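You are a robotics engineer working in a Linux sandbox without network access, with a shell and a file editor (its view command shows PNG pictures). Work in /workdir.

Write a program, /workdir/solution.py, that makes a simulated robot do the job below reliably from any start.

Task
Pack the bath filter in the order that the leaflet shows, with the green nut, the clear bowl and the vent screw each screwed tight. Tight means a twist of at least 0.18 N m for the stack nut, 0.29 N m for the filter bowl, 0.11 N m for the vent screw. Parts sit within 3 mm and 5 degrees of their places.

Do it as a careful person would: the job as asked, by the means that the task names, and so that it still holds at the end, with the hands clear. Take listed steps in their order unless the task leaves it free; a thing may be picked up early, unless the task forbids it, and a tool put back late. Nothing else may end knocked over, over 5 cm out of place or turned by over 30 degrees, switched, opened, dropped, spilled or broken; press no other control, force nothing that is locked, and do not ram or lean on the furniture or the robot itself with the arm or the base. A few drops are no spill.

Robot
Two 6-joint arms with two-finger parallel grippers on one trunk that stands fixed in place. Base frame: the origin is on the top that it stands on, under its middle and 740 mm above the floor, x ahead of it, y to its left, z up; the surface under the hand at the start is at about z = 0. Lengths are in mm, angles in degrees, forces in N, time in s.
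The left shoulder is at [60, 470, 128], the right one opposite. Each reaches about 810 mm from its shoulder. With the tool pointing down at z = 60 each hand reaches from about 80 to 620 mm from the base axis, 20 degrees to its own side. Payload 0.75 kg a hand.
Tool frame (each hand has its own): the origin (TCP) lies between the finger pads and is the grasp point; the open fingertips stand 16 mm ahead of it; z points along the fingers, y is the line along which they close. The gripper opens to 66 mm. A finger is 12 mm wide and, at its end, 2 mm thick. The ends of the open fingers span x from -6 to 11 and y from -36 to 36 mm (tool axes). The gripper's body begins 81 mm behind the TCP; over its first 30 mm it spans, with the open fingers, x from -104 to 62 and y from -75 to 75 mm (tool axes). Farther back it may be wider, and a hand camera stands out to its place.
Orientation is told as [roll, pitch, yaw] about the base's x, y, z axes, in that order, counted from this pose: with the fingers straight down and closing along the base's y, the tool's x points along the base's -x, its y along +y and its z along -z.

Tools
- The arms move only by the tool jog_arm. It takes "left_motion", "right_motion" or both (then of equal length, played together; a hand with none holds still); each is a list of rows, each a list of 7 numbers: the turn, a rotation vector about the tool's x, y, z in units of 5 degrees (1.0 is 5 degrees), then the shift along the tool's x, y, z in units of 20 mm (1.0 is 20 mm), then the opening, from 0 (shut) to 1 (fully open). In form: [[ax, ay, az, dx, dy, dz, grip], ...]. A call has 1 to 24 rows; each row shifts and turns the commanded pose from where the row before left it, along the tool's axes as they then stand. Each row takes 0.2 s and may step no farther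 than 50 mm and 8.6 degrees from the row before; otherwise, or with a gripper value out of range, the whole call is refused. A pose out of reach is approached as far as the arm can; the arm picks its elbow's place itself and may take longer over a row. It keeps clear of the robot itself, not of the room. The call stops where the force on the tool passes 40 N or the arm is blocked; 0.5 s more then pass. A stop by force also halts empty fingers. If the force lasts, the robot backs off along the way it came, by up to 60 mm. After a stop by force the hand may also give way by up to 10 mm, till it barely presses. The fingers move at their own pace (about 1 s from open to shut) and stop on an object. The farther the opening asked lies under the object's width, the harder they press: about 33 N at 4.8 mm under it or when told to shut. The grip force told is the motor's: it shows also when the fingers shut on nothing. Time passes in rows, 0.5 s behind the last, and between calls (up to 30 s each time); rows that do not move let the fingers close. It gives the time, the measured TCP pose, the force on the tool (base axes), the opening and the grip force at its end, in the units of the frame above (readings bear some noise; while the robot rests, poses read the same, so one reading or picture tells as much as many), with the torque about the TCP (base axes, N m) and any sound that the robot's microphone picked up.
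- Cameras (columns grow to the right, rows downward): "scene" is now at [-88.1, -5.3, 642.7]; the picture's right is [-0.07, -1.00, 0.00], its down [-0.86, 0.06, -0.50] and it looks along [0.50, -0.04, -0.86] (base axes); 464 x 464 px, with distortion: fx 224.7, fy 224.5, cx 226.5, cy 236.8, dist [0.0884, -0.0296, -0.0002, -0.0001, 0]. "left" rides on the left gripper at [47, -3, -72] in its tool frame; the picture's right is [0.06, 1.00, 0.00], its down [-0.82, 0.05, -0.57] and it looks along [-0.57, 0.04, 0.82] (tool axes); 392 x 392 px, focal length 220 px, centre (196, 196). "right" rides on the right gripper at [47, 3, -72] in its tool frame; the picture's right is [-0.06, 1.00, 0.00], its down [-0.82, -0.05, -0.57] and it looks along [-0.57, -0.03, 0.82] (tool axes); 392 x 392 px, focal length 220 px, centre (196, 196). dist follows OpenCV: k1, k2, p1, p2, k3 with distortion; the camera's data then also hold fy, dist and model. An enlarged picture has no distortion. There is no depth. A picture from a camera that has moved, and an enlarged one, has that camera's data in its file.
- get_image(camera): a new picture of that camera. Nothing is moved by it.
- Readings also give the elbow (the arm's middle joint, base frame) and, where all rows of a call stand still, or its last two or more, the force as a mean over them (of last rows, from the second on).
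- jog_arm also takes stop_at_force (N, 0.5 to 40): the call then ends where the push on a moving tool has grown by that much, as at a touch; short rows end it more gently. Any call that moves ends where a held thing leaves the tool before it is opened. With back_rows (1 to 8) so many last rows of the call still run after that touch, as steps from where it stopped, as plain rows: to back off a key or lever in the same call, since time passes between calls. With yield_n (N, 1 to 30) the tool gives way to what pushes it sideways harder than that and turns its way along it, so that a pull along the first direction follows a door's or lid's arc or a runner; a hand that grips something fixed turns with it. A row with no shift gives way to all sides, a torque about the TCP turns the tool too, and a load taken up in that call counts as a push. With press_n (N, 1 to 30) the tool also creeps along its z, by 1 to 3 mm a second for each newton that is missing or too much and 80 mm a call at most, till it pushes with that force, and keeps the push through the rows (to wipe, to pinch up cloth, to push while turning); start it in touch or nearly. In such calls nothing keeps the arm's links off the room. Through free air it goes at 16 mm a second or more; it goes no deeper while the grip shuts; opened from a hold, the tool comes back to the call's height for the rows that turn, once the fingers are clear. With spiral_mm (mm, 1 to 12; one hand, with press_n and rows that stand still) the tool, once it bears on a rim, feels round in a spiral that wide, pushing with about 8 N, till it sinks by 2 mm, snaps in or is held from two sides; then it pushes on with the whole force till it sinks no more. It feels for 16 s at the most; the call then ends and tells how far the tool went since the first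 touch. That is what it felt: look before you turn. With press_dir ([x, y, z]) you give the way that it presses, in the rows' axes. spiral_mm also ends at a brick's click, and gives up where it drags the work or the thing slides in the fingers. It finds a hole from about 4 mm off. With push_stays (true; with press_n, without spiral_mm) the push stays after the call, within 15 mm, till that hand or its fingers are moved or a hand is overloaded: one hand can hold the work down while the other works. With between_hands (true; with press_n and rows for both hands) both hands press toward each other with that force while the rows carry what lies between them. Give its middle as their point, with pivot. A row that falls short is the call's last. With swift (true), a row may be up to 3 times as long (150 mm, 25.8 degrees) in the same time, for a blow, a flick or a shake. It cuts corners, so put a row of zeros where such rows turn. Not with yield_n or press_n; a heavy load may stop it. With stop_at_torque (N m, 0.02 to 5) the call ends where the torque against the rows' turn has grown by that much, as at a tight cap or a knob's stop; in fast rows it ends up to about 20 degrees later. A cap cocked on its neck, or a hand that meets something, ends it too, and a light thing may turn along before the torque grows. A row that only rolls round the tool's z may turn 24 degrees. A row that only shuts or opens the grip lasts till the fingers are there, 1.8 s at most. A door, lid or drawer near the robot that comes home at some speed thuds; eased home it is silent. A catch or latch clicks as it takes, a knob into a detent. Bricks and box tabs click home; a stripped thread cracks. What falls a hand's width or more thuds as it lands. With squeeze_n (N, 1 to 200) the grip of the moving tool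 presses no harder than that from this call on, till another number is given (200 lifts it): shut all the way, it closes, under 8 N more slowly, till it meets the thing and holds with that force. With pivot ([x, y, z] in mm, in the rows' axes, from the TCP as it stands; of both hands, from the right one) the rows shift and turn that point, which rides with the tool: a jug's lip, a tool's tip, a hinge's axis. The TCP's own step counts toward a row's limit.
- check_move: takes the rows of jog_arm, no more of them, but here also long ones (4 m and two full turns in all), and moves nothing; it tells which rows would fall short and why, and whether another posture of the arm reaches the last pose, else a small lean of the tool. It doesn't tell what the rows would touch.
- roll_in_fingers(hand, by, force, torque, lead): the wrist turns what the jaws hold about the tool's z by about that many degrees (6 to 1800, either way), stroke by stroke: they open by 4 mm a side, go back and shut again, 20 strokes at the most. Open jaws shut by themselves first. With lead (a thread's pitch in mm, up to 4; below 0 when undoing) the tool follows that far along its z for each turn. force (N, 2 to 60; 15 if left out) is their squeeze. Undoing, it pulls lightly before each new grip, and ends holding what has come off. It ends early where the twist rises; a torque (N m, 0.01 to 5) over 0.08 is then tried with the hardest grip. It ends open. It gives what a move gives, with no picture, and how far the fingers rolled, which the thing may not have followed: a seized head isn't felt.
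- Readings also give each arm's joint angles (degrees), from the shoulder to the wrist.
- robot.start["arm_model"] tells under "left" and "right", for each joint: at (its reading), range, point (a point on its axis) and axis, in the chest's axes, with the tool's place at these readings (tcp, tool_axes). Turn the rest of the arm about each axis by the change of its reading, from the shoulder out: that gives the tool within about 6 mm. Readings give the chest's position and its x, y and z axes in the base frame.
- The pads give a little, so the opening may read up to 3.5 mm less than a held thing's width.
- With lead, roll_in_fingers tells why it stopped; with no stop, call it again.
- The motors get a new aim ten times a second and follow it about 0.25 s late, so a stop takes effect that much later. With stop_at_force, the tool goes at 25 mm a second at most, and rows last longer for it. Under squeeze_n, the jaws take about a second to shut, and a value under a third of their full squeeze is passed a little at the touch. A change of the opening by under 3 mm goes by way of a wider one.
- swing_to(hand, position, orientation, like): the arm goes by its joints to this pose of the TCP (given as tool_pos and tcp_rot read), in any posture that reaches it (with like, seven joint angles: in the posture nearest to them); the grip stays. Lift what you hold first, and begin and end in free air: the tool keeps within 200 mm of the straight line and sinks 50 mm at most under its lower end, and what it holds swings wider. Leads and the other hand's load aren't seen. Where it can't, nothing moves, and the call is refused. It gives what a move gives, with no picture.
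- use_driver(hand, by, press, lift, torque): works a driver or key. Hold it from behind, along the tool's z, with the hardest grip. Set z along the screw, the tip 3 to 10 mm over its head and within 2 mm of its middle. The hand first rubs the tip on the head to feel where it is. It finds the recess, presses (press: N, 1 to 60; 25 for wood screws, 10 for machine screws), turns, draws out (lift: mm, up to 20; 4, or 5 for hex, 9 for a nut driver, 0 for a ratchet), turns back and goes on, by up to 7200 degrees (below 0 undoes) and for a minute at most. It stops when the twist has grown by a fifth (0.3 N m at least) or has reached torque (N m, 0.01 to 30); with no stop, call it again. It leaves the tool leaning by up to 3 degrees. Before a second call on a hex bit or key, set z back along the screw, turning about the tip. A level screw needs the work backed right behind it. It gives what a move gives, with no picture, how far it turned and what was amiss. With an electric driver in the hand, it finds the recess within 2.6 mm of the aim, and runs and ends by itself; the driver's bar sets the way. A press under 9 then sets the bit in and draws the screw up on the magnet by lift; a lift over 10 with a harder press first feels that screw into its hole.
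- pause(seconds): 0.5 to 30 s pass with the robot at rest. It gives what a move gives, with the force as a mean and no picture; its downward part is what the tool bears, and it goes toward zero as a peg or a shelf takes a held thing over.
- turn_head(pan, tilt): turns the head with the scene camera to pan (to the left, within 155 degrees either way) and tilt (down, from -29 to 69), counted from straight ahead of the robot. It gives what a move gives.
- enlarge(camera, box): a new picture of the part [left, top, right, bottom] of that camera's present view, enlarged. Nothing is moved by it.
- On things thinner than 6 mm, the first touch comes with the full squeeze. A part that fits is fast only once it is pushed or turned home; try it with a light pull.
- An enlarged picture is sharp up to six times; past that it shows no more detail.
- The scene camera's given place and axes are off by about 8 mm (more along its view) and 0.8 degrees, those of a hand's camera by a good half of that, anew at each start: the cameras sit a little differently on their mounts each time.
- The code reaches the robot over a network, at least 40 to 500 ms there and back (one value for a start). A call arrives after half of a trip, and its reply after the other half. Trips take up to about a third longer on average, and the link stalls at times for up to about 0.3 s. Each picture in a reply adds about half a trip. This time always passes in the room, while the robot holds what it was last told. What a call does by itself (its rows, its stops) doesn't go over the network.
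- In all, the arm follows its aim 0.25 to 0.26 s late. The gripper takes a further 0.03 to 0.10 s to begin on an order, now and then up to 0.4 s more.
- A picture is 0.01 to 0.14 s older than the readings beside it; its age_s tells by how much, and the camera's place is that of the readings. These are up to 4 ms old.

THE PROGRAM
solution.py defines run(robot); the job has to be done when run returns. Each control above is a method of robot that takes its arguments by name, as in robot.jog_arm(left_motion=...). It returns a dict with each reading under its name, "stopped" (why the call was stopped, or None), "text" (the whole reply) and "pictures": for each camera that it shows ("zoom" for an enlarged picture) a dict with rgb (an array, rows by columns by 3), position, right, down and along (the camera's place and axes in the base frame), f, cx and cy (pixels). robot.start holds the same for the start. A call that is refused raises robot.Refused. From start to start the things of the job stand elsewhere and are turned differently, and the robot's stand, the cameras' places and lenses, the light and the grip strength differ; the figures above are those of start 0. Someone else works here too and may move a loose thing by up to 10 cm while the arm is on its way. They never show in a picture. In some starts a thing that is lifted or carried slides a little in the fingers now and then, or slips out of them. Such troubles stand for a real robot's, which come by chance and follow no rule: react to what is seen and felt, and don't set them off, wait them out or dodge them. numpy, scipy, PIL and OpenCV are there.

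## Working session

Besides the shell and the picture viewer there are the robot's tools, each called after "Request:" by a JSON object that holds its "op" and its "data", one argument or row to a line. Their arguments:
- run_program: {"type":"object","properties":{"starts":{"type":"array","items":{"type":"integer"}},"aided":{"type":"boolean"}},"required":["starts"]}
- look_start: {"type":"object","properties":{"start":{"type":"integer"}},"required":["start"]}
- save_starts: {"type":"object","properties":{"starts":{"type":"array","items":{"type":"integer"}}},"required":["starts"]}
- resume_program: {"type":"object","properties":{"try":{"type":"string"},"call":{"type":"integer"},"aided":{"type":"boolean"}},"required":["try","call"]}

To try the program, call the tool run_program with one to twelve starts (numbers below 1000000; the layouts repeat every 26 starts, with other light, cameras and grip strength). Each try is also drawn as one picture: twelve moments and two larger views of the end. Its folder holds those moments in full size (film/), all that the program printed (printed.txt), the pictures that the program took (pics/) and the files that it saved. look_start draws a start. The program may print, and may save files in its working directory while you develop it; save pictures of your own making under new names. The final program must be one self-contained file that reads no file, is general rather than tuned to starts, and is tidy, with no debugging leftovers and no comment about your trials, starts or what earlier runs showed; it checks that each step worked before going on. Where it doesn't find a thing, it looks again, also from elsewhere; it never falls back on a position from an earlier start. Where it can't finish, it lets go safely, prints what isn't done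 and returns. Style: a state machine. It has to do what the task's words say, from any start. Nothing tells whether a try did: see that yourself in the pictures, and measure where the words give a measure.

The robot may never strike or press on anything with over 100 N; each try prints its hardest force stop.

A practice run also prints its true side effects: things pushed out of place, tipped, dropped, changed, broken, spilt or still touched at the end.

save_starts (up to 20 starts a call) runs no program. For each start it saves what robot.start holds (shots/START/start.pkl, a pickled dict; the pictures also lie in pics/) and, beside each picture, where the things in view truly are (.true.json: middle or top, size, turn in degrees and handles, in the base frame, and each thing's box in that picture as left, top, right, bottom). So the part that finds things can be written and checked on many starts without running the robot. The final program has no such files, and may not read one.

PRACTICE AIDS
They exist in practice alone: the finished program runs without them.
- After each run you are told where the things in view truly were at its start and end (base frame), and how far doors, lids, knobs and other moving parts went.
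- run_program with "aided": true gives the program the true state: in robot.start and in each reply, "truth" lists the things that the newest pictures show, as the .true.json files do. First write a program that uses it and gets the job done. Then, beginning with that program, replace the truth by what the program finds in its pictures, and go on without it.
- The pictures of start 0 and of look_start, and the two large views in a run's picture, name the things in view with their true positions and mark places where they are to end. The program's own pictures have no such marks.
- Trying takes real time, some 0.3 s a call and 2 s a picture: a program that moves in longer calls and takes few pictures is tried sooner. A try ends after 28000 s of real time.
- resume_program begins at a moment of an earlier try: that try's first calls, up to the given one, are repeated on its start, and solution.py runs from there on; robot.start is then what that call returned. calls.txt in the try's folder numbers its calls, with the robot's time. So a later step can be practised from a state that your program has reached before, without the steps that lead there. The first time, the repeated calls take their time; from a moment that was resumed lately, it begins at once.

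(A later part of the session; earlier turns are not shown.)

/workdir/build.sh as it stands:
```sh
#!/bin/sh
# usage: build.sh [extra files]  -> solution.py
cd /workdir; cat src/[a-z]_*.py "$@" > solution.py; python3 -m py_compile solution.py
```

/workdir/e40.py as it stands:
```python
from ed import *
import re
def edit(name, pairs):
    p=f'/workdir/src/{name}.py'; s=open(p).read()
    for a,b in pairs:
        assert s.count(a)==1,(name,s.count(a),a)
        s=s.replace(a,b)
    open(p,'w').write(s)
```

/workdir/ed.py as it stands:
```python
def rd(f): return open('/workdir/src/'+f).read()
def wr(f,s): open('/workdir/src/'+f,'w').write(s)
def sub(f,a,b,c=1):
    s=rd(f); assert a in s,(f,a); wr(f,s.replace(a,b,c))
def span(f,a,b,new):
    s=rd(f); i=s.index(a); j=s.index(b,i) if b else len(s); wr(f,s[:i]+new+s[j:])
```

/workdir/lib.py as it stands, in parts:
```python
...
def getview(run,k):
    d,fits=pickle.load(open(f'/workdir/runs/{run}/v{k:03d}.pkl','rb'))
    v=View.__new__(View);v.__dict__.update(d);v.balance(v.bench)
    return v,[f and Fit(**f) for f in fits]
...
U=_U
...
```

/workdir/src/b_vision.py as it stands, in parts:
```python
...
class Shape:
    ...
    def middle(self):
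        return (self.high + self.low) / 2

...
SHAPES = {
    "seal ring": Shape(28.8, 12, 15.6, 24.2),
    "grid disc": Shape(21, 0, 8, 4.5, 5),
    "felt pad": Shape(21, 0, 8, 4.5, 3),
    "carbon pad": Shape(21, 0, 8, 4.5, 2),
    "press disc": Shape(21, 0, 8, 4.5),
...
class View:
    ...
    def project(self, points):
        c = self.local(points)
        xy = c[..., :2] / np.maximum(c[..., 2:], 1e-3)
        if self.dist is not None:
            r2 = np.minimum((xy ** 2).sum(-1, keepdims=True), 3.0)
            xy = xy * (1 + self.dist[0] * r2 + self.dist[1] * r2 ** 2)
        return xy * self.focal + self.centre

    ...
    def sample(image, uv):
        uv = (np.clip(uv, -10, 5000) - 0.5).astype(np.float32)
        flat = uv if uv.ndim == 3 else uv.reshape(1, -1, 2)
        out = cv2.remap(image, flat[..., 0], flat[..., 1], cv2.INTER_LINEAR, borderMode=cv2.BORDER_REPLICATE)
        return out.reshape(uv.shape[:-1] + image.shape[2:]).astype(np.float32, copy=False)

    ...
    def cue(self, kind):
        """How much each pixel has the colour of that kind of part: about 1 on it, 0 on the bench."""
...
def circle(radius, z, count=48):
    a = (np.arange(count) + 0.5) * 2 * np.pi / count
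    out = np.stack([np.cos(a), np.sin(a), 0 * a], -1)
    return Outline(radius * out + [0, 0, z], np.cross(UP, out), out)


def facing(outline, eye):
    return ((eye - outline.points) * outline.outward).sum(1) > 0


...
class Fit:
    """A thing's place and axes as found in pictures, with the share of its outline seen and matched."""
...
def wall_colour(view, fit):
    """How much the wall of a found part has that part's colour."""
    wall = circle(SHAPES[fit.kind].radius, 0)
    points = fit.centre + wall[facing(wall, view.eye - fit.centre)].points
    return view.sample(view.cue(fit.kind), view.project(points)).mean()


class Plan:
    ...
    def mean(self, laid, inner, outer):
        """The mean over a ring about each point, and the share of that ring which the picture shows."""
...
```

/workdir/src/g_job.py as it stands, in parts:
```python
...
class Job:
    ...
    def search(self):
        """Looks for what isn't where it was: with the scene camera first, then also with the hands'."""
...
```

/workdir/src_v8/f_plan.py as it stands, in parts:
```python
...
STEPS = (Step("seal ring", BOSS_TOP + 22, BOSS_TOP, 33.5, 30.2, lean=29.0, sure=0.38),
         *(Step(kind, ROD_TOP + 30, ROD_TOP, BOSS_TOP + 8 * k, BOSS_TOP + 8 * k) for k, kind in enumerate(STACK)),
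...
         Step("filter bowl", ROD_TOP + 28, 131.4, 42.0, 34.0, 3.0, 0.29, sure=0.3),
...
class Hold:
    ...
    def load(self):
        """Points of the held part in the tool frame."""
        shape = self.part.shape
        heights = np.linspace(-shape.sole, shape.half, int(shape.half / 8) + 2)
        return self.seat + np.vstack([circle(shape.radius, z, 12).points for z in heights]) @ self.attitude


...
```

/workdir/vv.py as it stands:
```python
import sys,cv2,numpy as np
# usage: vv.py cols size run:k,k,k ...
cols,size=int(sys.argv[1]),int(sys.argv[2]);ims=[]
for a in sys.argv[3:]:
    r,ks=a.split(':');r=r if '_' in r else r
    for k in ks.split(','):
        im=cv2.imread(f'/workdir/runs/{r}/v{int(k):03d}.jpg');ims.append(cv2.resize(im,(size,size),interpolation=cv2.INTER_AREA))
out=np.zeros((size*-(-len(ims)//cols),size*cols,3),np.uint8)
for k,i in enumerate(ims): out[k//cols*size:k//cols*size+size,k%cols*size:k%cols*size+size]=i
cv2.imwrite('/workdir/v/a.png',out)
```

```bash
cd /workdir && cat src/f_plan.py src/e_arm.py
```

```text
# ---------------------------------------------------------------------------- planning


@dataclass(frozen=True)
class Step:
    """A step of the leaflet, with the heights that the part's lowest point passes on its way."""
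    kind: str
    hover: float  # where it is measured
    mouth: float  # where it meets what it goes on
    rest: float  # where it comes to rest when lowered
    seat: float  # where it ends
    pitch: float = 0.0
    twist: float = 0.0  # the torque that counts as tight, N m
    lean: float = 24.0  # at which the rod passes between the hand's finger rail and its bracket
    sure: float = 0.45  # the share of its rims that has to match for a measurement to count
    sinks: float = 2.5  # how far under the mouth it has to get to count as entered

    def middle(self, level):
        """How high its middle is with its lowest point at this level."""
        return (level + ALL_SHAPES[self.kind].sole) * UP

    @property
    def entry(self):
        """Where it is brought over the filter."""
        return max(self.hover, ROD_TOP + 20)


STACK = ("grid disc", "felt pad", "grid disc", "carbon pad", "grid disc", "felt pad",
         "grid disc", "carbon pad", "grid disc", "felt pad", "press disc")
STEPS = (Step("seal ring", BOSS_TOP + 22, BOSS_TOP, 33.5, 30.2, lean=29.0, sure=0.38),
         *(Step(kind, ROD_TOP + 30, ROD_TOP, BOSS_TOP + 8 * k, BOSS_TOP + 8 * k) for k, kind in enumerate(STACK)),
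         Step("stack nut", ROD_TOP + 20, ROD_TOP, 139.0, 131.2, 1.25, 0.18, sinks=1.5),
         Step("filter bowl", ROD_TOP + 28, 131.4, 42.0, 34.0, 3.0, 0.29, sure=0.3),
         Step("vent screw", 177.0, 164.2, 163.7, 157.5, 1.25, 0.11, sure=0.35, sinks=-3.0))
SMALL_SCREWS = ("stack nut", "vent screw")

# How high over a part's lowest point the fingertips end when they pick it up, and when they screw it.
PICK_LEVEL = {"stack nut": 5.0, "filter bowl": 75.0, "vent screw": 7.0}
SCREW_LEVEL = {"stack nut": 6.5, "filter bowl": 82.0, "vent screw": 7.5}
# The point on the tool's z about which a screwed part is held.
PINCH = 12.0
# How far over a part the fingertips stop for a first look at it.
LOOK_GAP = 35.0
# The least room that a grasp is tried with; the fingers may nudge a neighbour.
LEAST_ROOM = -6.0
# How far the hand swings a tumbled part up at one go.
MOST_SWING = 84


@dataclass
class Hold:
    """How a hand holds an upright part: the tool's axes at heading 0, and the part's middle in the tool frame."""
    arm: Arm
    part: Part
    attitude: np.ndarray
    seat: np.ndarray
    opening: float
    swing: float = 0.0  # about its y, toward the upright, for a tumbled part

    @property
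    def depth(self):
        """How far the fingertips reach under the part's top."""
        top = self.part.shape.half + 6 * bool(self.swing)
        return top - (self.attitude @ ([0, 0, FINGERTIP + 3] - self.seat))[2]

    @property
    def lean(self):
        return angle_between(self.attitude[:, 2], -UP)

    def swung(self):
        """The hold after it has swung its part up."""
        return replace(self, attitude=about_y(-self.swing) @ self.attitude, swing=0.0)

    def pose(self, centre, heading):
        axes = about_z(heading) @ self.attitude
        return centre - axes @ self.seat, axes

    def joints(self, centre, heading):
        return self.arm.model.joints_for(*self.pose(centre, heading))

    def part_pose(self):
        """Where the held part is now, and its axes."""
        p, axes = self.arm.pose
        return p + axes @ self.seat, axes @ self.attitude.T

    def correct(self, fit):
        """Takes over how a picture shows the part lying in the fingers."""
        p, axes = self.arm.pose
        self.seat = (fit.centre - p) @ axes
        tilted = self.attitude @ axes.T @ fit.axes[:, 2]
        self.attitude = turn(np.cross(tilted, UP) / np.sinc(angle_between(tilted, UP) / 180) * 180 / np.pi) @ self.attitude

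    def load(self):
        """Points of the held part in the tool frame."""
        shape = self.part.shape
        heights = np.linspace(-shape.sole, shape.half, int(shape.half / 8) + 2)
        return self.seat + np.vstack([circle(shape.radius, z, 12).points for z in heights]) @ self.attitude


def fingertip_hold(arm, part, lean, spin=0.0, gap=6.0):
    """The hold in which the fingertips reach down the part's side to the level that suits it."""
    axes = leaning(0, lean, spin)
    lowest = (np.array([[-6, 0, FINGERTIP], [8.4, 0, FINGERTIP + 0.5]]) @ axes.T)[:, 2].min()
    raised = part.kind == "seal ring" and part.centre[2] > 8
    level = PICK_LEVEL.get(part.kind, -3.0 if raised else 0.7)
    pinch = {"filter bowl": [2, 0, 0], "stack nut": [1, 0, PINCH], "vent screw": [1, 0, PINCH]}.get(part.kind, [3, 0, 14])
    middle = at_height(axes @ pinch, lowest - level + part.shape.sole)
    return Hold(arm, part, axes, middle @ axes, min(2 * (part.shape.radius + gap), FULL_OPENING))


def swinging_holds(arm, part, lean):
    """The two holds that pinch a tumbled part across its tilt, and have this lean once they have swung it up."""
    seat = np.array([1, 0, max(10, FINGERTIP + 5 - part.centre[2])])
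    swings = [side * min(part.tilt, MOST_SWING) for side in (1, -1)]
    return [Hold(arm, part, leaning(0, lean - swing), seat, 2 * part.shape.radius + 16, swing) for swing in swings]


def least_lean(arm, point, elbow=31.0):
    """The smallest lean at which the fingers reach this point with the elbow still bent by that much."""
    for lean in range(40):
        axes = leaning(outward(arm.hand, point), lean)
        if arm.model.joints_for(point - PINCH * axes[:, 2], axes)[2] >= elbow:
            break
    return lean


def headings_about(hand, point, step=10):
    """Headings, beginning with the one in which the arm stretches to the point."""
    return [(outward(hand, point) + side * off, off) for off in range(0, 181, step) for side in ((1, -1) if off % 180 else (1,))]


def near_robot(point):
    return any(norm(point[:2] - foot) < 230 for foot, _ in ROBOT_FEET)


def best_heading(world, hold, centre, enough=8.0):
    """The heading that leaves most room for lowering the hold to `centre`, less a toll for odd and failed ones."""
    best = LEAST_ROOM, None
    bound = hold.swing and hold.part.tilt < 180
    for heading, off in [(hold.part.toward + 180 * (hold.swing < 0), 0)] if bound else headings_about(hold.arm.hand, centre):
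        if best[0] >= enough - off / 60:
            break
        failed = sum(hand == hold.arm.hand and abs((heading - old + 180) % 360 - 180) < 25 for hand, old in hold.part.failures)
        joints = [hold.joints(centre + height * UP, heading) for height in (0, hold.depth + 10, hold.depth + LOOK_GAP)]
        if all(in_range(q) for q in joints):
            room = min(world.arm_clearance(hold.arm, q, hold.opening, but=hold.part) for q in joints)
            merit = min(room, enough) - off / 60 - 2 * failed
            above = np.clip(hold.joints(centre + 200 * UP, heading), *JOINT_RANGE)
            if merit > best[0] and (not near_robot(centre) or hold.arm.allows([above, *joints[::-1]])):
                best = merit, heading
    return best


def best_grasp(world, holds):
    """Of these holds, the one that leaves most room for picking up a well seen part: room, heading, hold."""
    options = [(*best_heading(world, hold, hold.part.centre), hold) for hold in holds]
    options = [option for option in options if option[1] is not None]
    return max(options, key=lambda option: option[0] + min(option[2].part.seen, 3), default=(LEAST_ROOM, None, None))


def working_heading(world, hold, step):
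    """The heading in which a hold can put its part in place, with the hand clear of the loose parts; or None."""
    entry, rest = (world.head.centre + step.middle(level) for level in (step.entry, step.rest))
    blocks = [part.block() for part in world.parts if part is not hold.part]
    for heading, _ in headings_about(hold.arm.hand, entry)[:1 if step.pitch else 9]:
        p, axes = hold.pose(rest, heading)
        points = np.vstack([hand_points(p - back * axes[:, 2], axes, hold.opening) for back in (0, 30, 60)])
        if in_range(hold.joints(entry, heading)) and all(block.distance(points).min() > 11 for block in blocks):
            return heading
    return None


def working_holds(world, arms, part, step):
    """The holds in which this part can be put in its place."""
    entry = world.head.centre + step.middle(step.entry)
    leans = {arm: least_lean(arm, entry, 29) if part.kind in SMALL_SCREWS else step.lean for arm in arms}
    holds = [hold for arm, lean in leans.items() if lean <= max(min(leans.values()) + 2, 5)
             for hold in (swinging_holds(arm, part, lean) if part.tilt else [fingertip_hold(arm, part, lean)])]
    return [hold for hold in holds if working_heading(world, hold.swung(), step) is not None]


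def moving_holds(arm, part):
    """The holds in which this part can be set down elsewhere."""
    if part.tilt:
        return [hold for lean in (46, 20, 0, -20, -40) for hold in swinging_holds(arm, part, lean) if hold.lean < 50]
    return [fingertip_hold(arm, part, lean, spin, 5) for lean, spin in ((24, 0), (10, 0), (0, 0), (20, 180))]


def free_spots(world, part, keep_off):
    """Places on the bench with room all round for this part, `keep_off` from the head or more; the handiest first."""
    height = resting_height(part.kind, part.tilt)
    grid = np.stack(np.meshgrid(np.arange(110, 470, 15.0), np.arange(-350, 220, 15.0), [height]), -1).reshape(-1, 3)
    room = np.minimum(world.distances(at_height(grid, -99), but=part) - part.shape.radius, 45)
    free = (room > 10) & (norm(grid - part.centre) > 25) & (norm((grid - world.head.centre)[:, :2]) > keep_off)
    order = np.argsort(norm(grid - world.head.centre + [120, 60, 0]) - 8 * room)
    return [grid[k] for k in order if free[k] and not near_robot(grid[k])]


def within_reach(hand, p, axes):
    """Joint angles for a read pose, drawn in toward the shoulder as far as the arm's reach demands."""
    inward = unit(at_height(SHOULDER[hand] - p, 0))
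    for pull in range(0, 400, 10):
        q = inverse(hand, p + pull * inward, axes)
        if q[2] >= JOINT_RANGE[0, 2]:
            break
    return np.clip(q, *JOINT_RANGE)


def route(world, arm, goal, opening, hold=None):
    """Stations on a free way to these joint angles: straight if that is clear, else over the top."""
    options = {"load": hold.load(), "but": hold.part} if hold else {}

    def room(stations):
        least = np.inf
        for a, b in zip([arm.q, *stations], stations):
            for q in np.linspace(a, b, int(np.abs(b - a).max() / 2.5) + 2):
                way = min(norm(forward(arm.hand, q)[0] - end) for end in ends)
                wanted = min(tight + 0.3 * way, 28.0)
                least = min(least, world.arm_clearance(arm, q, opening, **options) - wanted)
                if least <= best[0]:
                    return least
        return least

    def raised(q, height, pull):
        p, axes = forward(arm.hand, q)
        return within_reach(arm.hand, at_height(p, max(p[2], height)) + pull * unit(at_height(SHOULDER[arm.hand] - p, 0)), axes)

    ends = [forward(arm.hand, q)[0] for q in (arm.q, goal)]
    tight = min(world.arm_clearance(arm, q, opening, **options) for q in (arm.q, goal)) - 2
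    ways = [[goal]]
    for height in (110, 205, 250, 310):
        ways += [[raised(arm.q, height, 0), raised(goal, height, 0), goal],
                 [raised(arm.q, height, 0), raised((arm.q + goal) / 2, height, 90), raised(goal, height, 0), goal]]
    best = -np.inf, None
    for way in ways:
        best = max(best, (room(way), way), key=lambda option: option[0])
        if best[0] >= 0:
            break
    return best[1]




# ---------------------------------------------------------------------------- the arms


class Arm:
    """One arm, moved in true poses. It leads each joint by its sag and its friction."""

    ROW_SHIFT, ROW_TURN, ROWS = 36.0, 6.5, 24
    ROLL_STIFFNESS = 0.17  # N m a degree

    def __init__(self, robot, hand):
        self.robot, self.hand = robot, hand
        self.model = ArmModel(hand)
        self.grip = 1.0
        self.command = None
        self.station = None
        self.trim = np.zeros((2, 6))
        self.camera_bias = np.zeros(6)
        self.note(robot.start)

    def note(self, reply):
        """Takes over the readings of a reply."""
        self.q = inverse(self.hand, np.array(reply[self.hand + "_tool_pos"]), from_rpy(reply[self.hand + "_tcp_rot"]))
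        self.opening = reply[self.hand + "_width"]
        self.readings = list(reply[self.hand + "_joint angles"])
        self.force = np.array(reply[self.hand + "_contact_force"])
        self.twist = -np.array(reply[self.hand + "_moment"]) @ forward(self.hand, self.q)[1][:, 2]
        if reply["stopped"] or "out of reach" in reply["text"]:
            self.command = None
        return reply

    @property
    def pose(self):
        return self.model.true_pose(self.q)

    def joints_of_camera(self, eye, axes):
        """The joint angles that go with a picture; the arm may have crept since they were last read."""
        tool = axes @ self.model.mount[1].T
        return inverse(self.hand, eye - self.camera_bias[:3] - tool @ (self.model.mount[0] + self.camera_bias[3:]), tool)

    def tie_camera(self, views):
        """Fits the shifts, in the base frame and in the tool's, between the readings and the camera's told place."""
        def misfit(bias):
            return np.concatenate([view.told[0] - p - bias[:3] - axes @ (self.model.mount[0] + bias[3:])
                                   for view, (p, axes) in zip(views, poses)])

        poses = [forward(self.hand, view.last_read) for view in views]
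        self.camera_bias = solve(misfit, np.zeros(6), np.repeat([1.0, 2.0], 3), 0.3, 8)
        for view in views:
            view.joints = self.joints_of_camera(*view.told)

    def lead(self, q, sense):
        """The joint command under which the joints, moving in these senses, come to rest at q."""
        load = gravity_load(self.hand, q)
        sag = [0, 0.09, 0, 0, 0, 0] + load * [0, 0.14, 0.12, 0, 0.3, 0]
        friction = [0.13, 0.16, 0, 0.12, 0.12, 0.11] + np.abs(load) * [0, 0.09, 0.08, 0, 0, 0]
        rising = (1 + sense) / 2
        return q - sag + sense * friction + rising * self.trim[1] + (1 - rising) * self.trim[0]

    def resume(self):
        """Makes the commanded pose known again; it is lost at a stop, and drifts over many calls."""
        p, axes = forward(self.hand, self.lead(self.q, np.zeros(6)))
        try:
            self.note(self.robot.swing_to(hand=self.hand, position=p.tolist(), orientation=to_rpy(axes).tolist(),
                                          like=self.readings))
            self.command = p, axes
        except self.robot.Refused:
            self.command = forward(self.hand, self.q)

    def rows_to(self, p, axes):
        """Rows that take the command to this read pose."""
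        p0, axes0 = self.command
        step = turn_vector(axes0.T @ axes)
        count = int(max(norm(p - p0) / 49, norm(step) / 8.5)) + 1
        self.command = p, axes
        return [np.r_[step / count / 5, (p - p0) @ axes0 @ turn(step * k / count) / count / 20, self.grip].tolist()
                for k in range(count)]

    def allows(self, stations):
        """Whether the robot, which keeps clear of itself, would go on through these read joint angles."""
        if self.command is None:
            self.resume()
        poses = [self.command] + [forward(self.hand, q) for q in [*np.linspace(self.q, stations[0], 7)[1:], *stations[1:]]]
        rows = [np.r_[turn_vector(axes0.T @ axes) / 5, (p - p0) @ axes0 / 20, self.grip].tolist()
                for (p0, axes0), (p, axes) in zip(poses, poses[1:])]
        return "fall short" not in self.robot.check_move(**{self.hand + "_motion": rows})["text"]

    def send(self, rows, **options):
        for first in range(0, len(rows), self.ROWS):
            reply = self.note(self.robot.jog_arm(**{self.hand + "_motion": rows[first:first + self.ROWS]}, **options))
            if self.command is None:
                break
        return reply

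    def follow(self, joints, learn=0.3, **options):
        """Passes through these read joint angles, one to a row."""
        if self.command is None:
            self.resume()
        rows, at = [], self.q
        for q in joints:
            sense = np.where(np.abs(q - at) > 0.012, np.sign(q - at), 0)
            at = np.where(sense != 0, q, at)
            rows += self.rows_to(*forward(self.hand, self.lead(q, sense)))
        reply = self.send(rows, **options)
        if self.command is not None:
            miss = np.clip(q - self.q, -0.4, 0.4)
            self.trim = np.clip(self.trim + learn * miss * np.array([sense < 0, sense > 0]), -0.8, 0.8)
        return reply

    def nudge(self, shift, rows=1, **options):
        """Shifts the fingertips a little by the joints that stick least; a coordinate given as nan is left free."""
        bound = ~np.isnan(shift)

        def tip(q):
            p, axes = forward(self.hand, q)
            return (p + FINGERTIP * axes[:, 2])[bound]

        jacobian = np.array([(tip(self.q + 0.1 * e) - tip(self.q)) / 0.1 for e in np.eye(6)]).T
        ease = np.diag([1, 0, bound[2], 0, bound[0], 0]) + 1e-4 * np.eye(6)
        change = ease @ jacobian.T @ np.linalg.solve(jacobian @ ease @ jacobian.T, shift[bound])
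        return self.follow([self.q + change * (k + 1) / rows for k in range(rows)], **options)

    def line(self, p, axes=None, step=12.0):
        """Read joint angles along the straight line from here to a true pose."""
        p0, axes0 = self.pose
        change = np.zeros(3) if axes is None else turn_vector(axes0.T @ axes)
        count = int(max(norm(p - p0) / step, norm(change) / self.ROW_TURN)) + 1
        return [self.model.joints_for(p0 + t * (p - p0), axes0 @ turn(t * change))
                for t in np.arange(1, count + 1) / count]

    def move(self, p, axes=None, step=12.0, **options):
        return self.follow(self.line(p, axes, step), **options)

    def sweep(self, stations):
        """Goes by the joints through these read joint angles, easing in and out."""
        stations = np.array([self.q, *stations])
        lengths = [max(np.abs(b - a).sum() / 2 / self.ROW_TURN, np.abs(b - a).max() / self.ROW_TURN,
                       norm(forward(self.hand, b)[0] - forward(self.hand, a)[0]) / self.ROW_SHIFT, 1e-3)
                   for a, b in zip(stations, stations[1:])]
        marks = np.r_[0, np.cumsum(lengths)]
        count = int(marks[-1]) + 3
        pace = np.cumsum(np.minimum(np.minimum(np.arange(count) + 1, count - np.arange(count)), 2.5))
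        return self.follow(np.array([np.interp(pace / pace[-1] * marks[-1], marks, column) for column in stations.T]).T)

    def set_opening(self, width, **options):
        """Moves the fingers alone; 0 shuts them as hard as they can."""
        self.grip = float(np.clip(width / FULL_OPENING, 0, 1))
        return self.send([[0, 0, 0, 0, 0, 0, self.grip]], **options)

    def let_go(self, width):
        """Stops pushing and twisting, then opens the fingers."""
        self.follow([self.q], learn=0)
        return self.set_opening(width)

    def spin(self, angle, pace, drop=0.0, **options):
        """Turns the last joint to this angle, by `pace` a row, while the tool sinks by `drop`."""
        p, axes = self.pose
        goal = np.r_[self.model.joints_for(p - drop * UP, axes)[:5] if drop else self.q[:5], angle]
        rows = int(abs(angle - self.q[5]) / pace) + 1
        return self.follow(np.linspace(self.q, goal, rows + 1)[1:], learn=0, **options)
```

```bash
cd /workdir && python3 vv.py 4 400 053_start183:81,82,83,84 && cp v/a.png v/neg.png; for r in 053_start175 053_start176 053_start177 053_start178; do grep -n "== inspect 13" -A3 runs/$r/log.txt; done
```

```text
483: 628 1141.8 == inspect 13
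484- 632    0.0 rod [v76]
485- 632    0.0 rod [v77]
486- 632    0.0 placed ([ 0.53 -0.59 -0.09], 0.00, 0.54, 0.56)
504: 655 1180.5 == inspect 13
505- 659    0.0 rod [v81]
506- 659    0.0 rod [v82]
507- 659    0.0 placed ([-0.14  0.38 -0.34], 0.00, 0.55, 0.53)
473: 621 1072.1 == inspect 13
474- 625    0.0 rod [v77]
475- 625    0.0 rod [v78]
476- 625    0.0 placed ([-0.34  0.11 -0.12], 0.00, 0.55, 0.59)
486: 665 1341.4 == inspect 13
487- 669    0.0 rod [v74]
488- 669    0.0 rod [v75]
489- 669    0.0 placed ([-0.04  0.06  0.08], 0.00, 0.55, 0.36)
```

```bash
cd /workdir && python3 vv.py 4 400 053_start183:81,82,83,84 053_start175:76,77 053_start178:74,75
```

```text
(no output)
```

View /workdir/v/a.png

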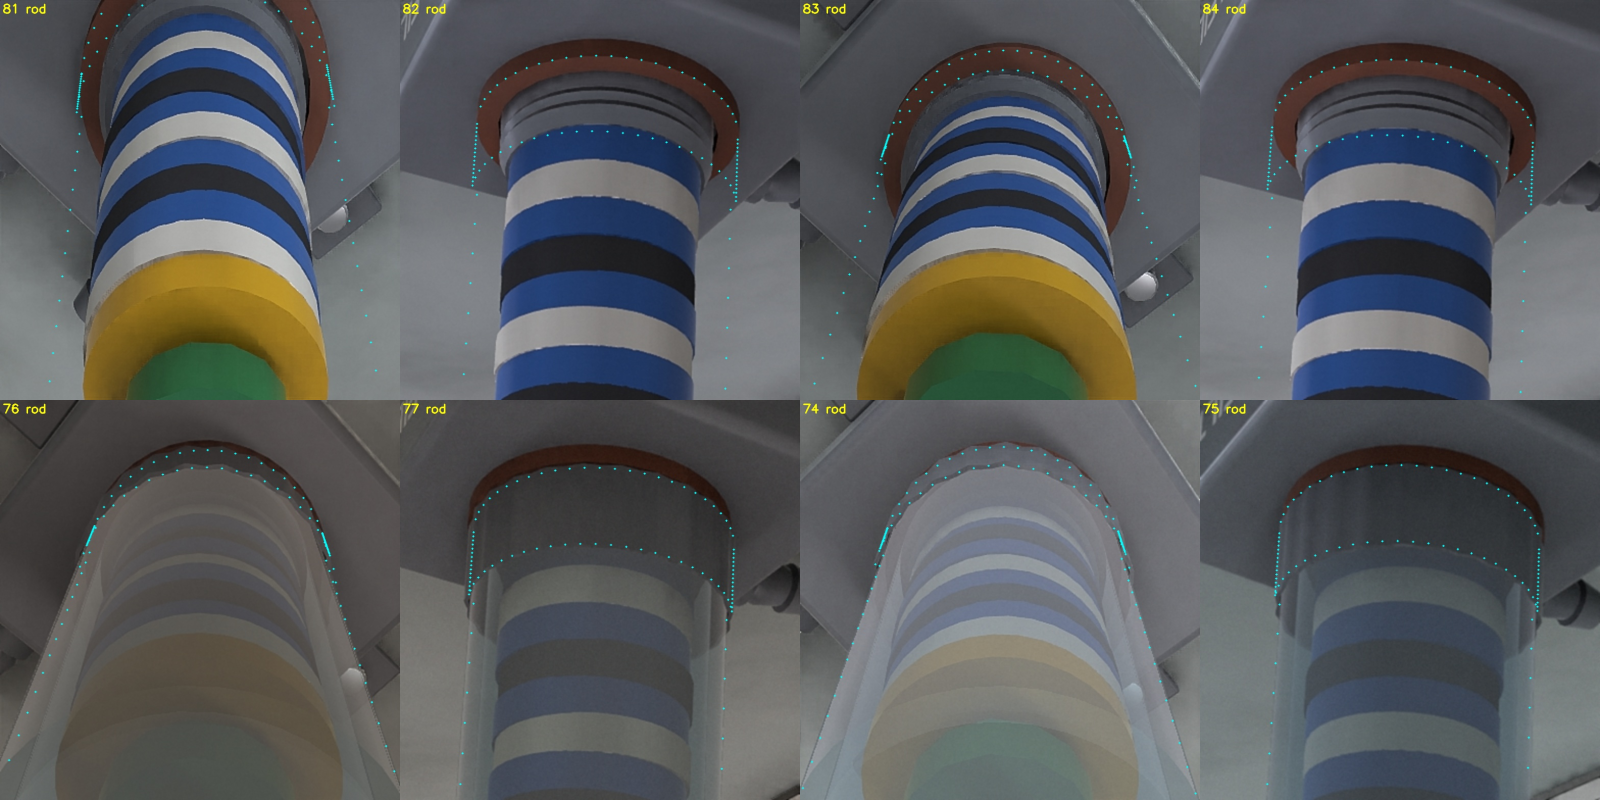

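```bash
cd /workdir && cat > t60.py <<'E'
from lib import *
import re
res=[]
for run in sorted(os.listdir('runs')):
    if run[:3] not in('047','045','044','053') or not os.path.exists(f'runs/{run}/log.txt'): continue
    L=open(f'runs/{run}/log.txt').read().split('\n')
    for i,l in enumerate(L):
        if '== inspect 13' in l:
            ks=[int(re.search(r'\[v(\d+)\]',x).group(1)) for x in L[i+1:i+3]]
            job=U(open(f'runs/{run}/s{int(l.split()[0]):04d}_inspect.pkl','rb')).load()[0]
            vs=[getview(run,k)[0] for k in ks]
            c=job.world.head.centre
            w=[wall_colour(vs[1],Fit('grid disc',c+STEPS[k].middle(STEPS[k].seat),np.eye(3),1,1)) for k in (3,5)]
            print(run,np.array(w),L[i+3][12:])
E
python3 t60.py
```

```text
044_start104 [0.33 0.36] placed ([-0.57  0.47  0.89], 0.00, 0.55, 0.49)
044_start106 [0.3  0.36] placed ([ 0.31 -0.35  0.32], 0.00, 0.54, 0.46)
044_start107 [0.42 0.44] placed ([0.09 0.21 0.33], 0.00, 0.54, 0.54)
044_start108 [0.37 0.39] placed ([-0.41 -0.33  0.61], 0.00, 0.54, 0.48)
044_start109 [0.35 0.37] placed ([0.17 0.16 0.61], 0.00, 0.55, 0.37)
044_start110 [0.32 0.34] placed ([-0.31  0.05  1.  ], 0.00, 0.55, 0.44)
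044_start111 [0.26 0.29] placed ([ 0.05 -0.01  0.58], 0.00, 0.54, 0.41)
044_start112 [0.34 0.37] placed ([-0.   -0.1   0.08], 0.00, 0.55, 0.46)
044_start113 [0.38 0.41] placed ([-0.34 -0.42  0.6 ], 0.00, 0.55, 0.56)
044_start114 [0.27 0.28] placed ([ 0.1  -0.33 -0.21], 0.00, 0.55, 0.42)
044_start115 [0.37 0.39] placed ([-0.06  0.43  0.1 ], 0.00, 0.54, 0.33)
045_start116 [0.4  0.42] placed ([ 0.19 -0.13 -0.63], 0.00, 0.55, 0.45)
045_start117 [0.25 0.27] placed ([ 0.25 -0.28  0.27], 0.00, 0.54, 0.30)
045_start118 [0.4  0.44] placed ([-0.52  0.54  0.54], 0.00, 0.55, 0.42)
045_start119 [0.43 0.46] placed ([-0.15  0.08  0.4 ], 0.00, 0.55, 0.50)
045_start120 [0.3  0.32] placed ([-0.07  0.1   0.09], 0.00, 0.55, 0.46)
045_start121 [0.29 0.33] placed ([-0.19  0.28  0.54], 0.00, 0.55, 0.42)
045_start122 [0.35 0.36] placed ([-0.63 -0.04 -0.07], 0.00, 0.55, 0.42)
045_start123 [0.34 0.35] placed ([-0.32 -0.25  0.19], 0.00, 0.55, 0.41)
045_start124 [0.34 0.36] placed ([-0.19 -0.04 -0.51], 0.00, 0.55, 0.50)
045_start125 [0.35 0.38] placed ([-0.46 -0.23  0.47], 0.00, 0.55, 0.48)
045_start131 [0.29 0.32] placed ([ 0.38 -0.29 -0.78], 0.00, 0.55, 0.36)
047_start140 [0.29 0.3 ] placed ([ 0.13  0.04 -0.06], 0.00, 0.54, 0.34)
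047_start141 [0.3  0.32] placed ([0.07 0.04 0.04], 0.00, 0.54, 0.37)
047_start142 [0.28 0.3 ] placed ([ 0.07 -0.59 -0.54], 0.00, 0.55, 0.50)
047_start143 [0.31 0.33] placed ([-0.01 -0.12  0.53], 0.00, 0.50, 0.47)
047_start144 [0.32 0.34] placed ([-0.73  0.72  0.7 ], 0.00, 0.54, 0.32)
047_start145 [0.31 0.32] placed ([-0.23 -0.09  0.28], 0.00, 0.55, 0.38)
047_start146 [0.21 0.22] placed ([-0.15 -0.13  0.15], 0.00, 0.55, 0.50)
047_start149 [0.32 0.34] placed ([-0.37 -0.43  0.7 ], 0.00, 0.55, 0.51)
047_start173 [0.31 0.33] placed ([-0.02 -0.36  0.38], 0.00, 0.55, 0.52)
047_start174 [0.27 0.32] placed ([-0.01 -0.18  0.08], 0.00, 0.54, 0.30)
053_start175 [0.35 0.36] placed ([ 0.53 -0.59 -0.09], 0.00, 0.54, 0.56)
053_start176 [0.29 0.31] placed ([-0.14  0.38 -0.34], 0.00, 0.55, 0.53)
053_start177 [0.3  0.34] placed ([-0.34  0.11 -0.12], 0.00, 0.55, 0.59)
053_start178 [0.4  0.42] placed ([-0.04  0.06  0.08], 0.00, 0.55, 0.36)
053_start179 [0.31 0.32] placed ([-0.18  0.37  5.59], 0.00, 0.46, 0.40)
053_start179 [0.31 0.32] placed ([-0.12  0.6   0.33], 0.00, 0.51, 0.45)
053_start180 [0.33 0.35] placed ([ 0.09 -0.31  0.37], 0.00, 0.55, 0.53)
053_start181 [0.39 0.42] placed ([-0.49 -0.05  0.66], 0.00, 0.55, 0.48)
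053_start182 [0.34 0.34] placed ([-0.19 -0.19 -0.12], 0.00, 0.55, 0.44)
053_start183 [1.12 1.1 ] placed ([-0.06  1.13 -0.33], 0.00, 0.49, 0.26)
053_start183 [1.12 1.1 ] placed ([-0.39  0.94 -0.14], 0.00, 0.55, 0.23)
053_start190 [0.35 0.38] placed ([ 0.47 -0.05  0.52], 0.00, 0.55, 0.43)
053_start199 [0.33 0.36] placed ([ 0.01 -0.16  0.23], 0.00, 0.54, 0.36)
053_start200 [0.27 0.29] placed ([-0.76  0.12  0.16], 0.00, 0.55, 0.44)
```

```bash
cd /workdir && python3 - <<'E'
from e40 import edit
edit('b_vision',[('''def wall_colour(view, fit):
    """How much the wall of a found part has that part's colour."""
    wall = circle(SHAPES[fit.kind].radius, 0)
    points = fit.centre + wall[facing(wall, view.eye - fit.centre)].points
    return view.sample(view.cue(fit.kind), view.project(points)).mean()
''','''def wall_colour(view, kind, centre):
    """How much the wall of an upright part with this middle has that part's colour."""
    wall = circle(SHAPES[kind].radius, 0)
    points = centre + wall[facing(wall, view.eye - centre)].points
    return view.sample(view.cue(kind), view.project(points)).mean()
''')])
edit('g_job',[('''        if fit is None or fit.support < 0.3 or (kind in SHAPES and wall_colour(views[1], fit) < 0.3):
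            return None
        return fit.centre
''','''        if fit is None or fit.support < 0.22:
            return None
        if kind == "filter bowl":
            grid = STEPS[3]
            veiled = wall_colour(views[1], grid.kind, self.world.head.centre + grid.middle(grid.seat)) < 0.68
            return fit.centre if veiled else None
        return fit.centre if wall_colour(views[1], kind, fit.centre) > 0.3 else None
''')])
E
grep -n "wall_colour" src/*.py; cat > x3.py <<'E'
RESUME='/workdir/runs/053_start183/s0626_align.pkl'; STATE=None
E
./build.sh devrun.py x3.py; sed -n 470,500p runs/053_start183/log.txt
```

```text
src/b_vision.py:537:def wall_colour(view, kind, centre):
src/g_job.py:254:            veiled = wall_colour(views[1], grid.kind, self.world.head.centre + grid.middle(grid.seat)) < 0.68
src/g_job.py:256:        return fit.centre if wall_colour(views[1], kind, fit.centre) > 0.3 else None
 621    0.0 rod ([ 1.85  0.5  -1.89], 0.84, 0.63) [v78]
 622  989.3   sink [-0.54 -0.69 -0.91]
 623  990.1   sink [ 0.5  -0.57  0.4 ]
 623  990.1   centre [ 0.5  -0.57  0.4 ]
 623  990.1 force [5.8 0.6 2.3]
 624  991.9 shut 55.10 [ 0.75 -0.14  0.49]
 625  993.8 == carry 13
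 626  997.3 == align 13
 631    0.0   error right None
 631    0.0   error left [0.25 0.11 0.08]
 631    0.0 rod [v79]
 631    0.0 rod [v80]
 631    0.0 held 54.00 ([-18.08   0.25   8.76], 5.86, 0.47, 0.25)
 631    0.0 == insert 13
 633 1005.8   sink [ 2.18 -0.98  1.54]
 633 1005.8   centre [ 2.18 -0.98  1.54]
 634 1006.6   centre [ 1.77 -0.59  1.73]
 635 1007.4   centre [-0.96 -0.25  0.91]
 636 1008.2   centre [ 0.07 -0.1   1.21]
 637 1009.8 entered [0.33 0.34 6.1 ]
 637 1009.8 == lower 13
 638 1010.6   sink [-0.49  0.23 -0.56]
 639 1014.0   sink [ -7.13  -0.56 -12.12]
 639 1014.0 == release 13
 642 1018.0 == inspect 13
 646    0.0 rod [v81]
 646    0.0 rod [v82]
 646    0.0 placed ([-0.06  1.13 -0.33], 0.00, 0.49, 0.26)
 646    0.0 == screw 13
 652 1029.6   regrip [1.03 0.85 2.13] [  50.99   12.01   92.7    -0.16   77.   -149.78]
 653 1030.8   regrip [0.64 1.17 3.15] [  50.9    12.12   92.75   -0.12   76.93 -149.89]
```

Request:
{"op": "resume_program", "data": {
  "try": "053_start183",
  "call": 626
}}

```text
start 183: the program ran to its end; ended at 1438 s after 200 calls; force stops 1, the hardest at 40 N; side effects: none; picture: runs/054_start183/film.png
truly, at the start (base frame, mm): seal ring middle [425.0, 0.0, 14.0], turned -90.0 degrees; grid disc middle [494.0, 132.0, 4.0], turned 112.0 degrees; felt pad middle [132.0, -92.0, 4.0], turned 54.0 degrees; grid disc middle [285.0, 20.0, 4.0], turned 83.0 degrees; carbon pad middle [267.0, -48.0, 4.0], turned 95.0 degrees; grid disc middle [364.0, 89.0, 4.0], turned 127.0 degrees; felt pad middle [44.0, -340.0, 4.0], turned 151.0 degrees; grid disc middle [197.0, 88.0, 4.0], turned -84.0 degrees; carbon pad middle [426.0, -99.0, 4.0], turned 149.0 degrees; grid disc middle [389.0, -270.0, 4.0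], turned 36.0 degrees; felt pad middle [211.0, -401.0, 4.0], turned 52.0 degrees; press disc middle [277.0, -294.0, 4.0], turned 27.0 degrees; stack nut middle [229.0, -127.0, 7.0], turned -9.0 degrees; filter bowl middle [310.0, -415.0, 65.0], turned 109.0 degrees; vent screw middle [391.0, -346.0, 11.0], turned 66.0 degrees; trial rack middle [305.0, 430.0, 70.0], turned -90.0 degrees
truly, at the end (base frame, mm): seal ring middle [315.0, -149.0, 32.0], turned -120.0 degrees; grid disc middle [315.0, -150.0, 112.0], turned 73.0 degrees; felt pad middle [315.0, -150.0, 56.0], turned 27.0 degrees; grid disc middle [314.0, -150.0, 64.0], turned 73.0 degrees; carbon pad middle [315.0, -151.0, 72.0], turned 74.0 degrees; grid disc middle [315.0, -150.0, 96.0], turned 119.0 degrees; felt pad middle [315.0, -150.0, 120.0], turned -63.0 degrees; grid disc middle [315.0, -150.0, 80.0], turned -107.0 degrees; carbon pad middle [315.0, -150.0, 104.0], turned 146.0 degrees; grid disc middle [315.0, -149.0, 48.0], turned 75.0 degrees; felt pad middle [315.0, -150.0, 88.0], turned -170.0 degrees; press disc middle [315.0, -150.0, 128.0], turned 50.0 degrees; stack nut middle [315.0, -150.0, 138.0], turned 173.0 degrees; filter bowl middle [315.0, -150.0, 99.0], turned 149.0 degrees; vent screw middle [315.0, -150.0, 168.0], turned 33.0 degrees; trial rack middle [305.0, 430.0, 70.0], turned -90.0 degrees
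The filter is packed, and its nut, bowl and vent screw are tight.
ended at step 15 peak MB 122 cpu 5
```

```bash
cd /workdir && head -90 runs/054_start183/log.txt | cut -c1-200
```

```text
 626  997.3 == align 13
 631    0.0   error right None
 631    0.0   error left [ 0.17  0.07 -0.23]
 631    0.0 rod [v1]
 631    0.0 rod [v2]
 631    0.0 held 54.00 ([-20.32  -0.43 -34.12], 22.14, 0.57, 0.66)
 631    0.0 == align 13
 637    0.0   error right None
 637    0.0   error left [ 0.01  0.   -0.13]
 637    0.0 rod [v3]
 637    0.0 rod [v4]
 637    0.0 held 54.00 ([ 1.1  -0.05 -0.55], 0.72, 0.56, 0.60)
 637    0.0 == insert 13
 639 1010.3   sink [-0.52  0.63  0.3 ]
 639 1010.3   centre [-0.52  0.63  0.3 ]
 640 1011.1   centre [-0.02  0.34  0.71]
 641 1012.7 entered [-0.16  0.04  5.98]
 641 1012.7 == lower 13
 642 1013.5   sink [-0.07 -0.26 -0.53]
 643 1016.3   sink [-0.31 -0.91  1.33]
 643 1016.3 == screw 13
 649 1028.6   regrip [ 0.1   0.81 -0.05] [  50.92   11.16   91.71   -0.21   78.17 -149.94]
 651 STOP jog_arm stopped in row 4 (right hand): the torque grew by the amount asked; the commanded pose is now the measured one
 651 1031.9 stroke 42.81 -127.69 -0.05 53.60 [ -0.81   0.48 140.74]
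 651 1031.9 == tighten 13
 653 1034.1   twist -123.27 0.13 53.60
 654 1035.5   twist -118.78 0.08 53.60
 655 1036.9   twist -114.69 0.14 53.60
 656 1038.3   twist -110.15 0.10 53.60
 657 1039.7   twist -105.75 0.11 53.60
 657 1039.7 == screw 13
 659 1047.4 stroke 40.69 149.32 0.12 54.00 [  0.06  -0.59 138.08]
 659 1047.4 == screw 13
 666 1063.2   regrip [0.54 1.05 1.76] [  50.89   11.37   92.22   -0.11   77.62 -149.89]
 668 STOP jog_arm stopped in row 7 (right hand): the torque grew by the amount asked; the commanded pose is now the measured one
 668 1067.8 stroke 40.32 -106.33 -0.09 53.60 [ -1.13   1.07 136.75]
 668 1067.8 == tighten 13
 670 1070.0   twist -101.72 0.12 53.60
 671 1071.4   twist -97.47 0.13 53.60
 672 1072.8   twist -92.96 0.13 53.60
 673 1074.2   twist -88.56 0.12 53.60
 674 1075.6   twist -84.01 0.02 54.00
 675 1077.0   twist -79.58 0.09 54.00
 675 1077.0 == screw 13
 677 1084.0 stroke 38.41 149.73 0.08 54.00 [ -0.15  -0.9  135.25]
 677 1084.0 == screw 13
 684 1099.8   regrip [-0.07  0.25  0.69] [  50.97   11.59   92.15   -0.25   77.44 -149.78]
 686 STOP jog_arm stopped in row 5 (right hand): the torque grew by the amount asked; the commanded pose is now the measured one
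 686 1104.2 stroke 38.28 -133.23 -0.11 53.60 [ -0.43   0.46 134.18]
 686 1104.2 == tighten 13
 688 1106.4   twist -128.64 0.09 53.60
 688 1106.4 == screw 13
 691 1122.2 stroke 35.96 149.76 0.10 53.60 [  0.18  -0.74 132.57]
 691 1122.2 == screw 13
 698 1138.2   regrip [-1.04 -0.63  1.26] [  50.92   12.02   92.13   -0.2    77.11 -150.05]
 700 STOP jog_arm stopped in row 15 (right hand): the torque grew by the amount asked; the commanded pose is now the measured one
 700 1146.2 stroke 35.50 -94.86 -0.09 53.60 [  0.28   0.35 131.88]
 700 1146.2 == tighten 13
 702 1148.4   twist -90.70 0.12 53.60
 703 1149.8   twist -86.33 0.12 53.60
 704 1151.2   twist -81.56 0.04 53.60
 704 1151.2 == screw 13
 706 STOP jog_arm stopped in row 8 (right hand): the torque grew by the amount asked; the commanded pose is now the measured one
 706 1158.7 stroke 34.51 36.31 -0.30 53.60 [ -0.06   0.18 131.19]
 706 1158.7 == tighten 13
 708 1160.9   twist 37.20 0.68 53.60
 708 1160.9 == release 13
 712 1166.6 == inspect 13
 716    0.0 rod [v5]
 716    0.0 rod [v6]
 716    0.0 placed ([-0.41 -0.54  0.39], 0.00, 0.55, 0.39)
 717 1168.5 == choose 14
 717 1168.5 choose vent screw right [ 391.92 -342.85   14.  ] 7.33 -19.04 0.00 False
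 717 1168.5 == approach 14
 721    0.0 look ([ 3.66 -1.76 -7.74], 1.00, 1.00, 0.00, 0.00) () [v7]
 721    0.0 == grasp 14
 723    0.0 rod ([ 2.24 -0.95 -6.17], 1.00, 0.89) [v8]
 724 1182.0   sink [-0.13 -0.2   1.06]
 724 1182.0   centre [-0.13 -0.2   1.06]
 724 1182.0 force [1.4 0.8 5.5]
 725 1183.0 shut 22.80 [0.45 0.17 2.88]
 726 1184.4 == carry 14
 727 1188.5 == align 14
 732    0.0   error right None
 732    0.0   error left None
 732    0.0 rod [v9]
 732    0.0 rod [v10]
 732    0.0 held 22.40 ([ 2.78  0.02 -2.15], 1.68, 0.58, 0.58)
 732    0.0 == insert 14
 733 1194.4   sink [ 1.89 -1.49 -0.66]
```

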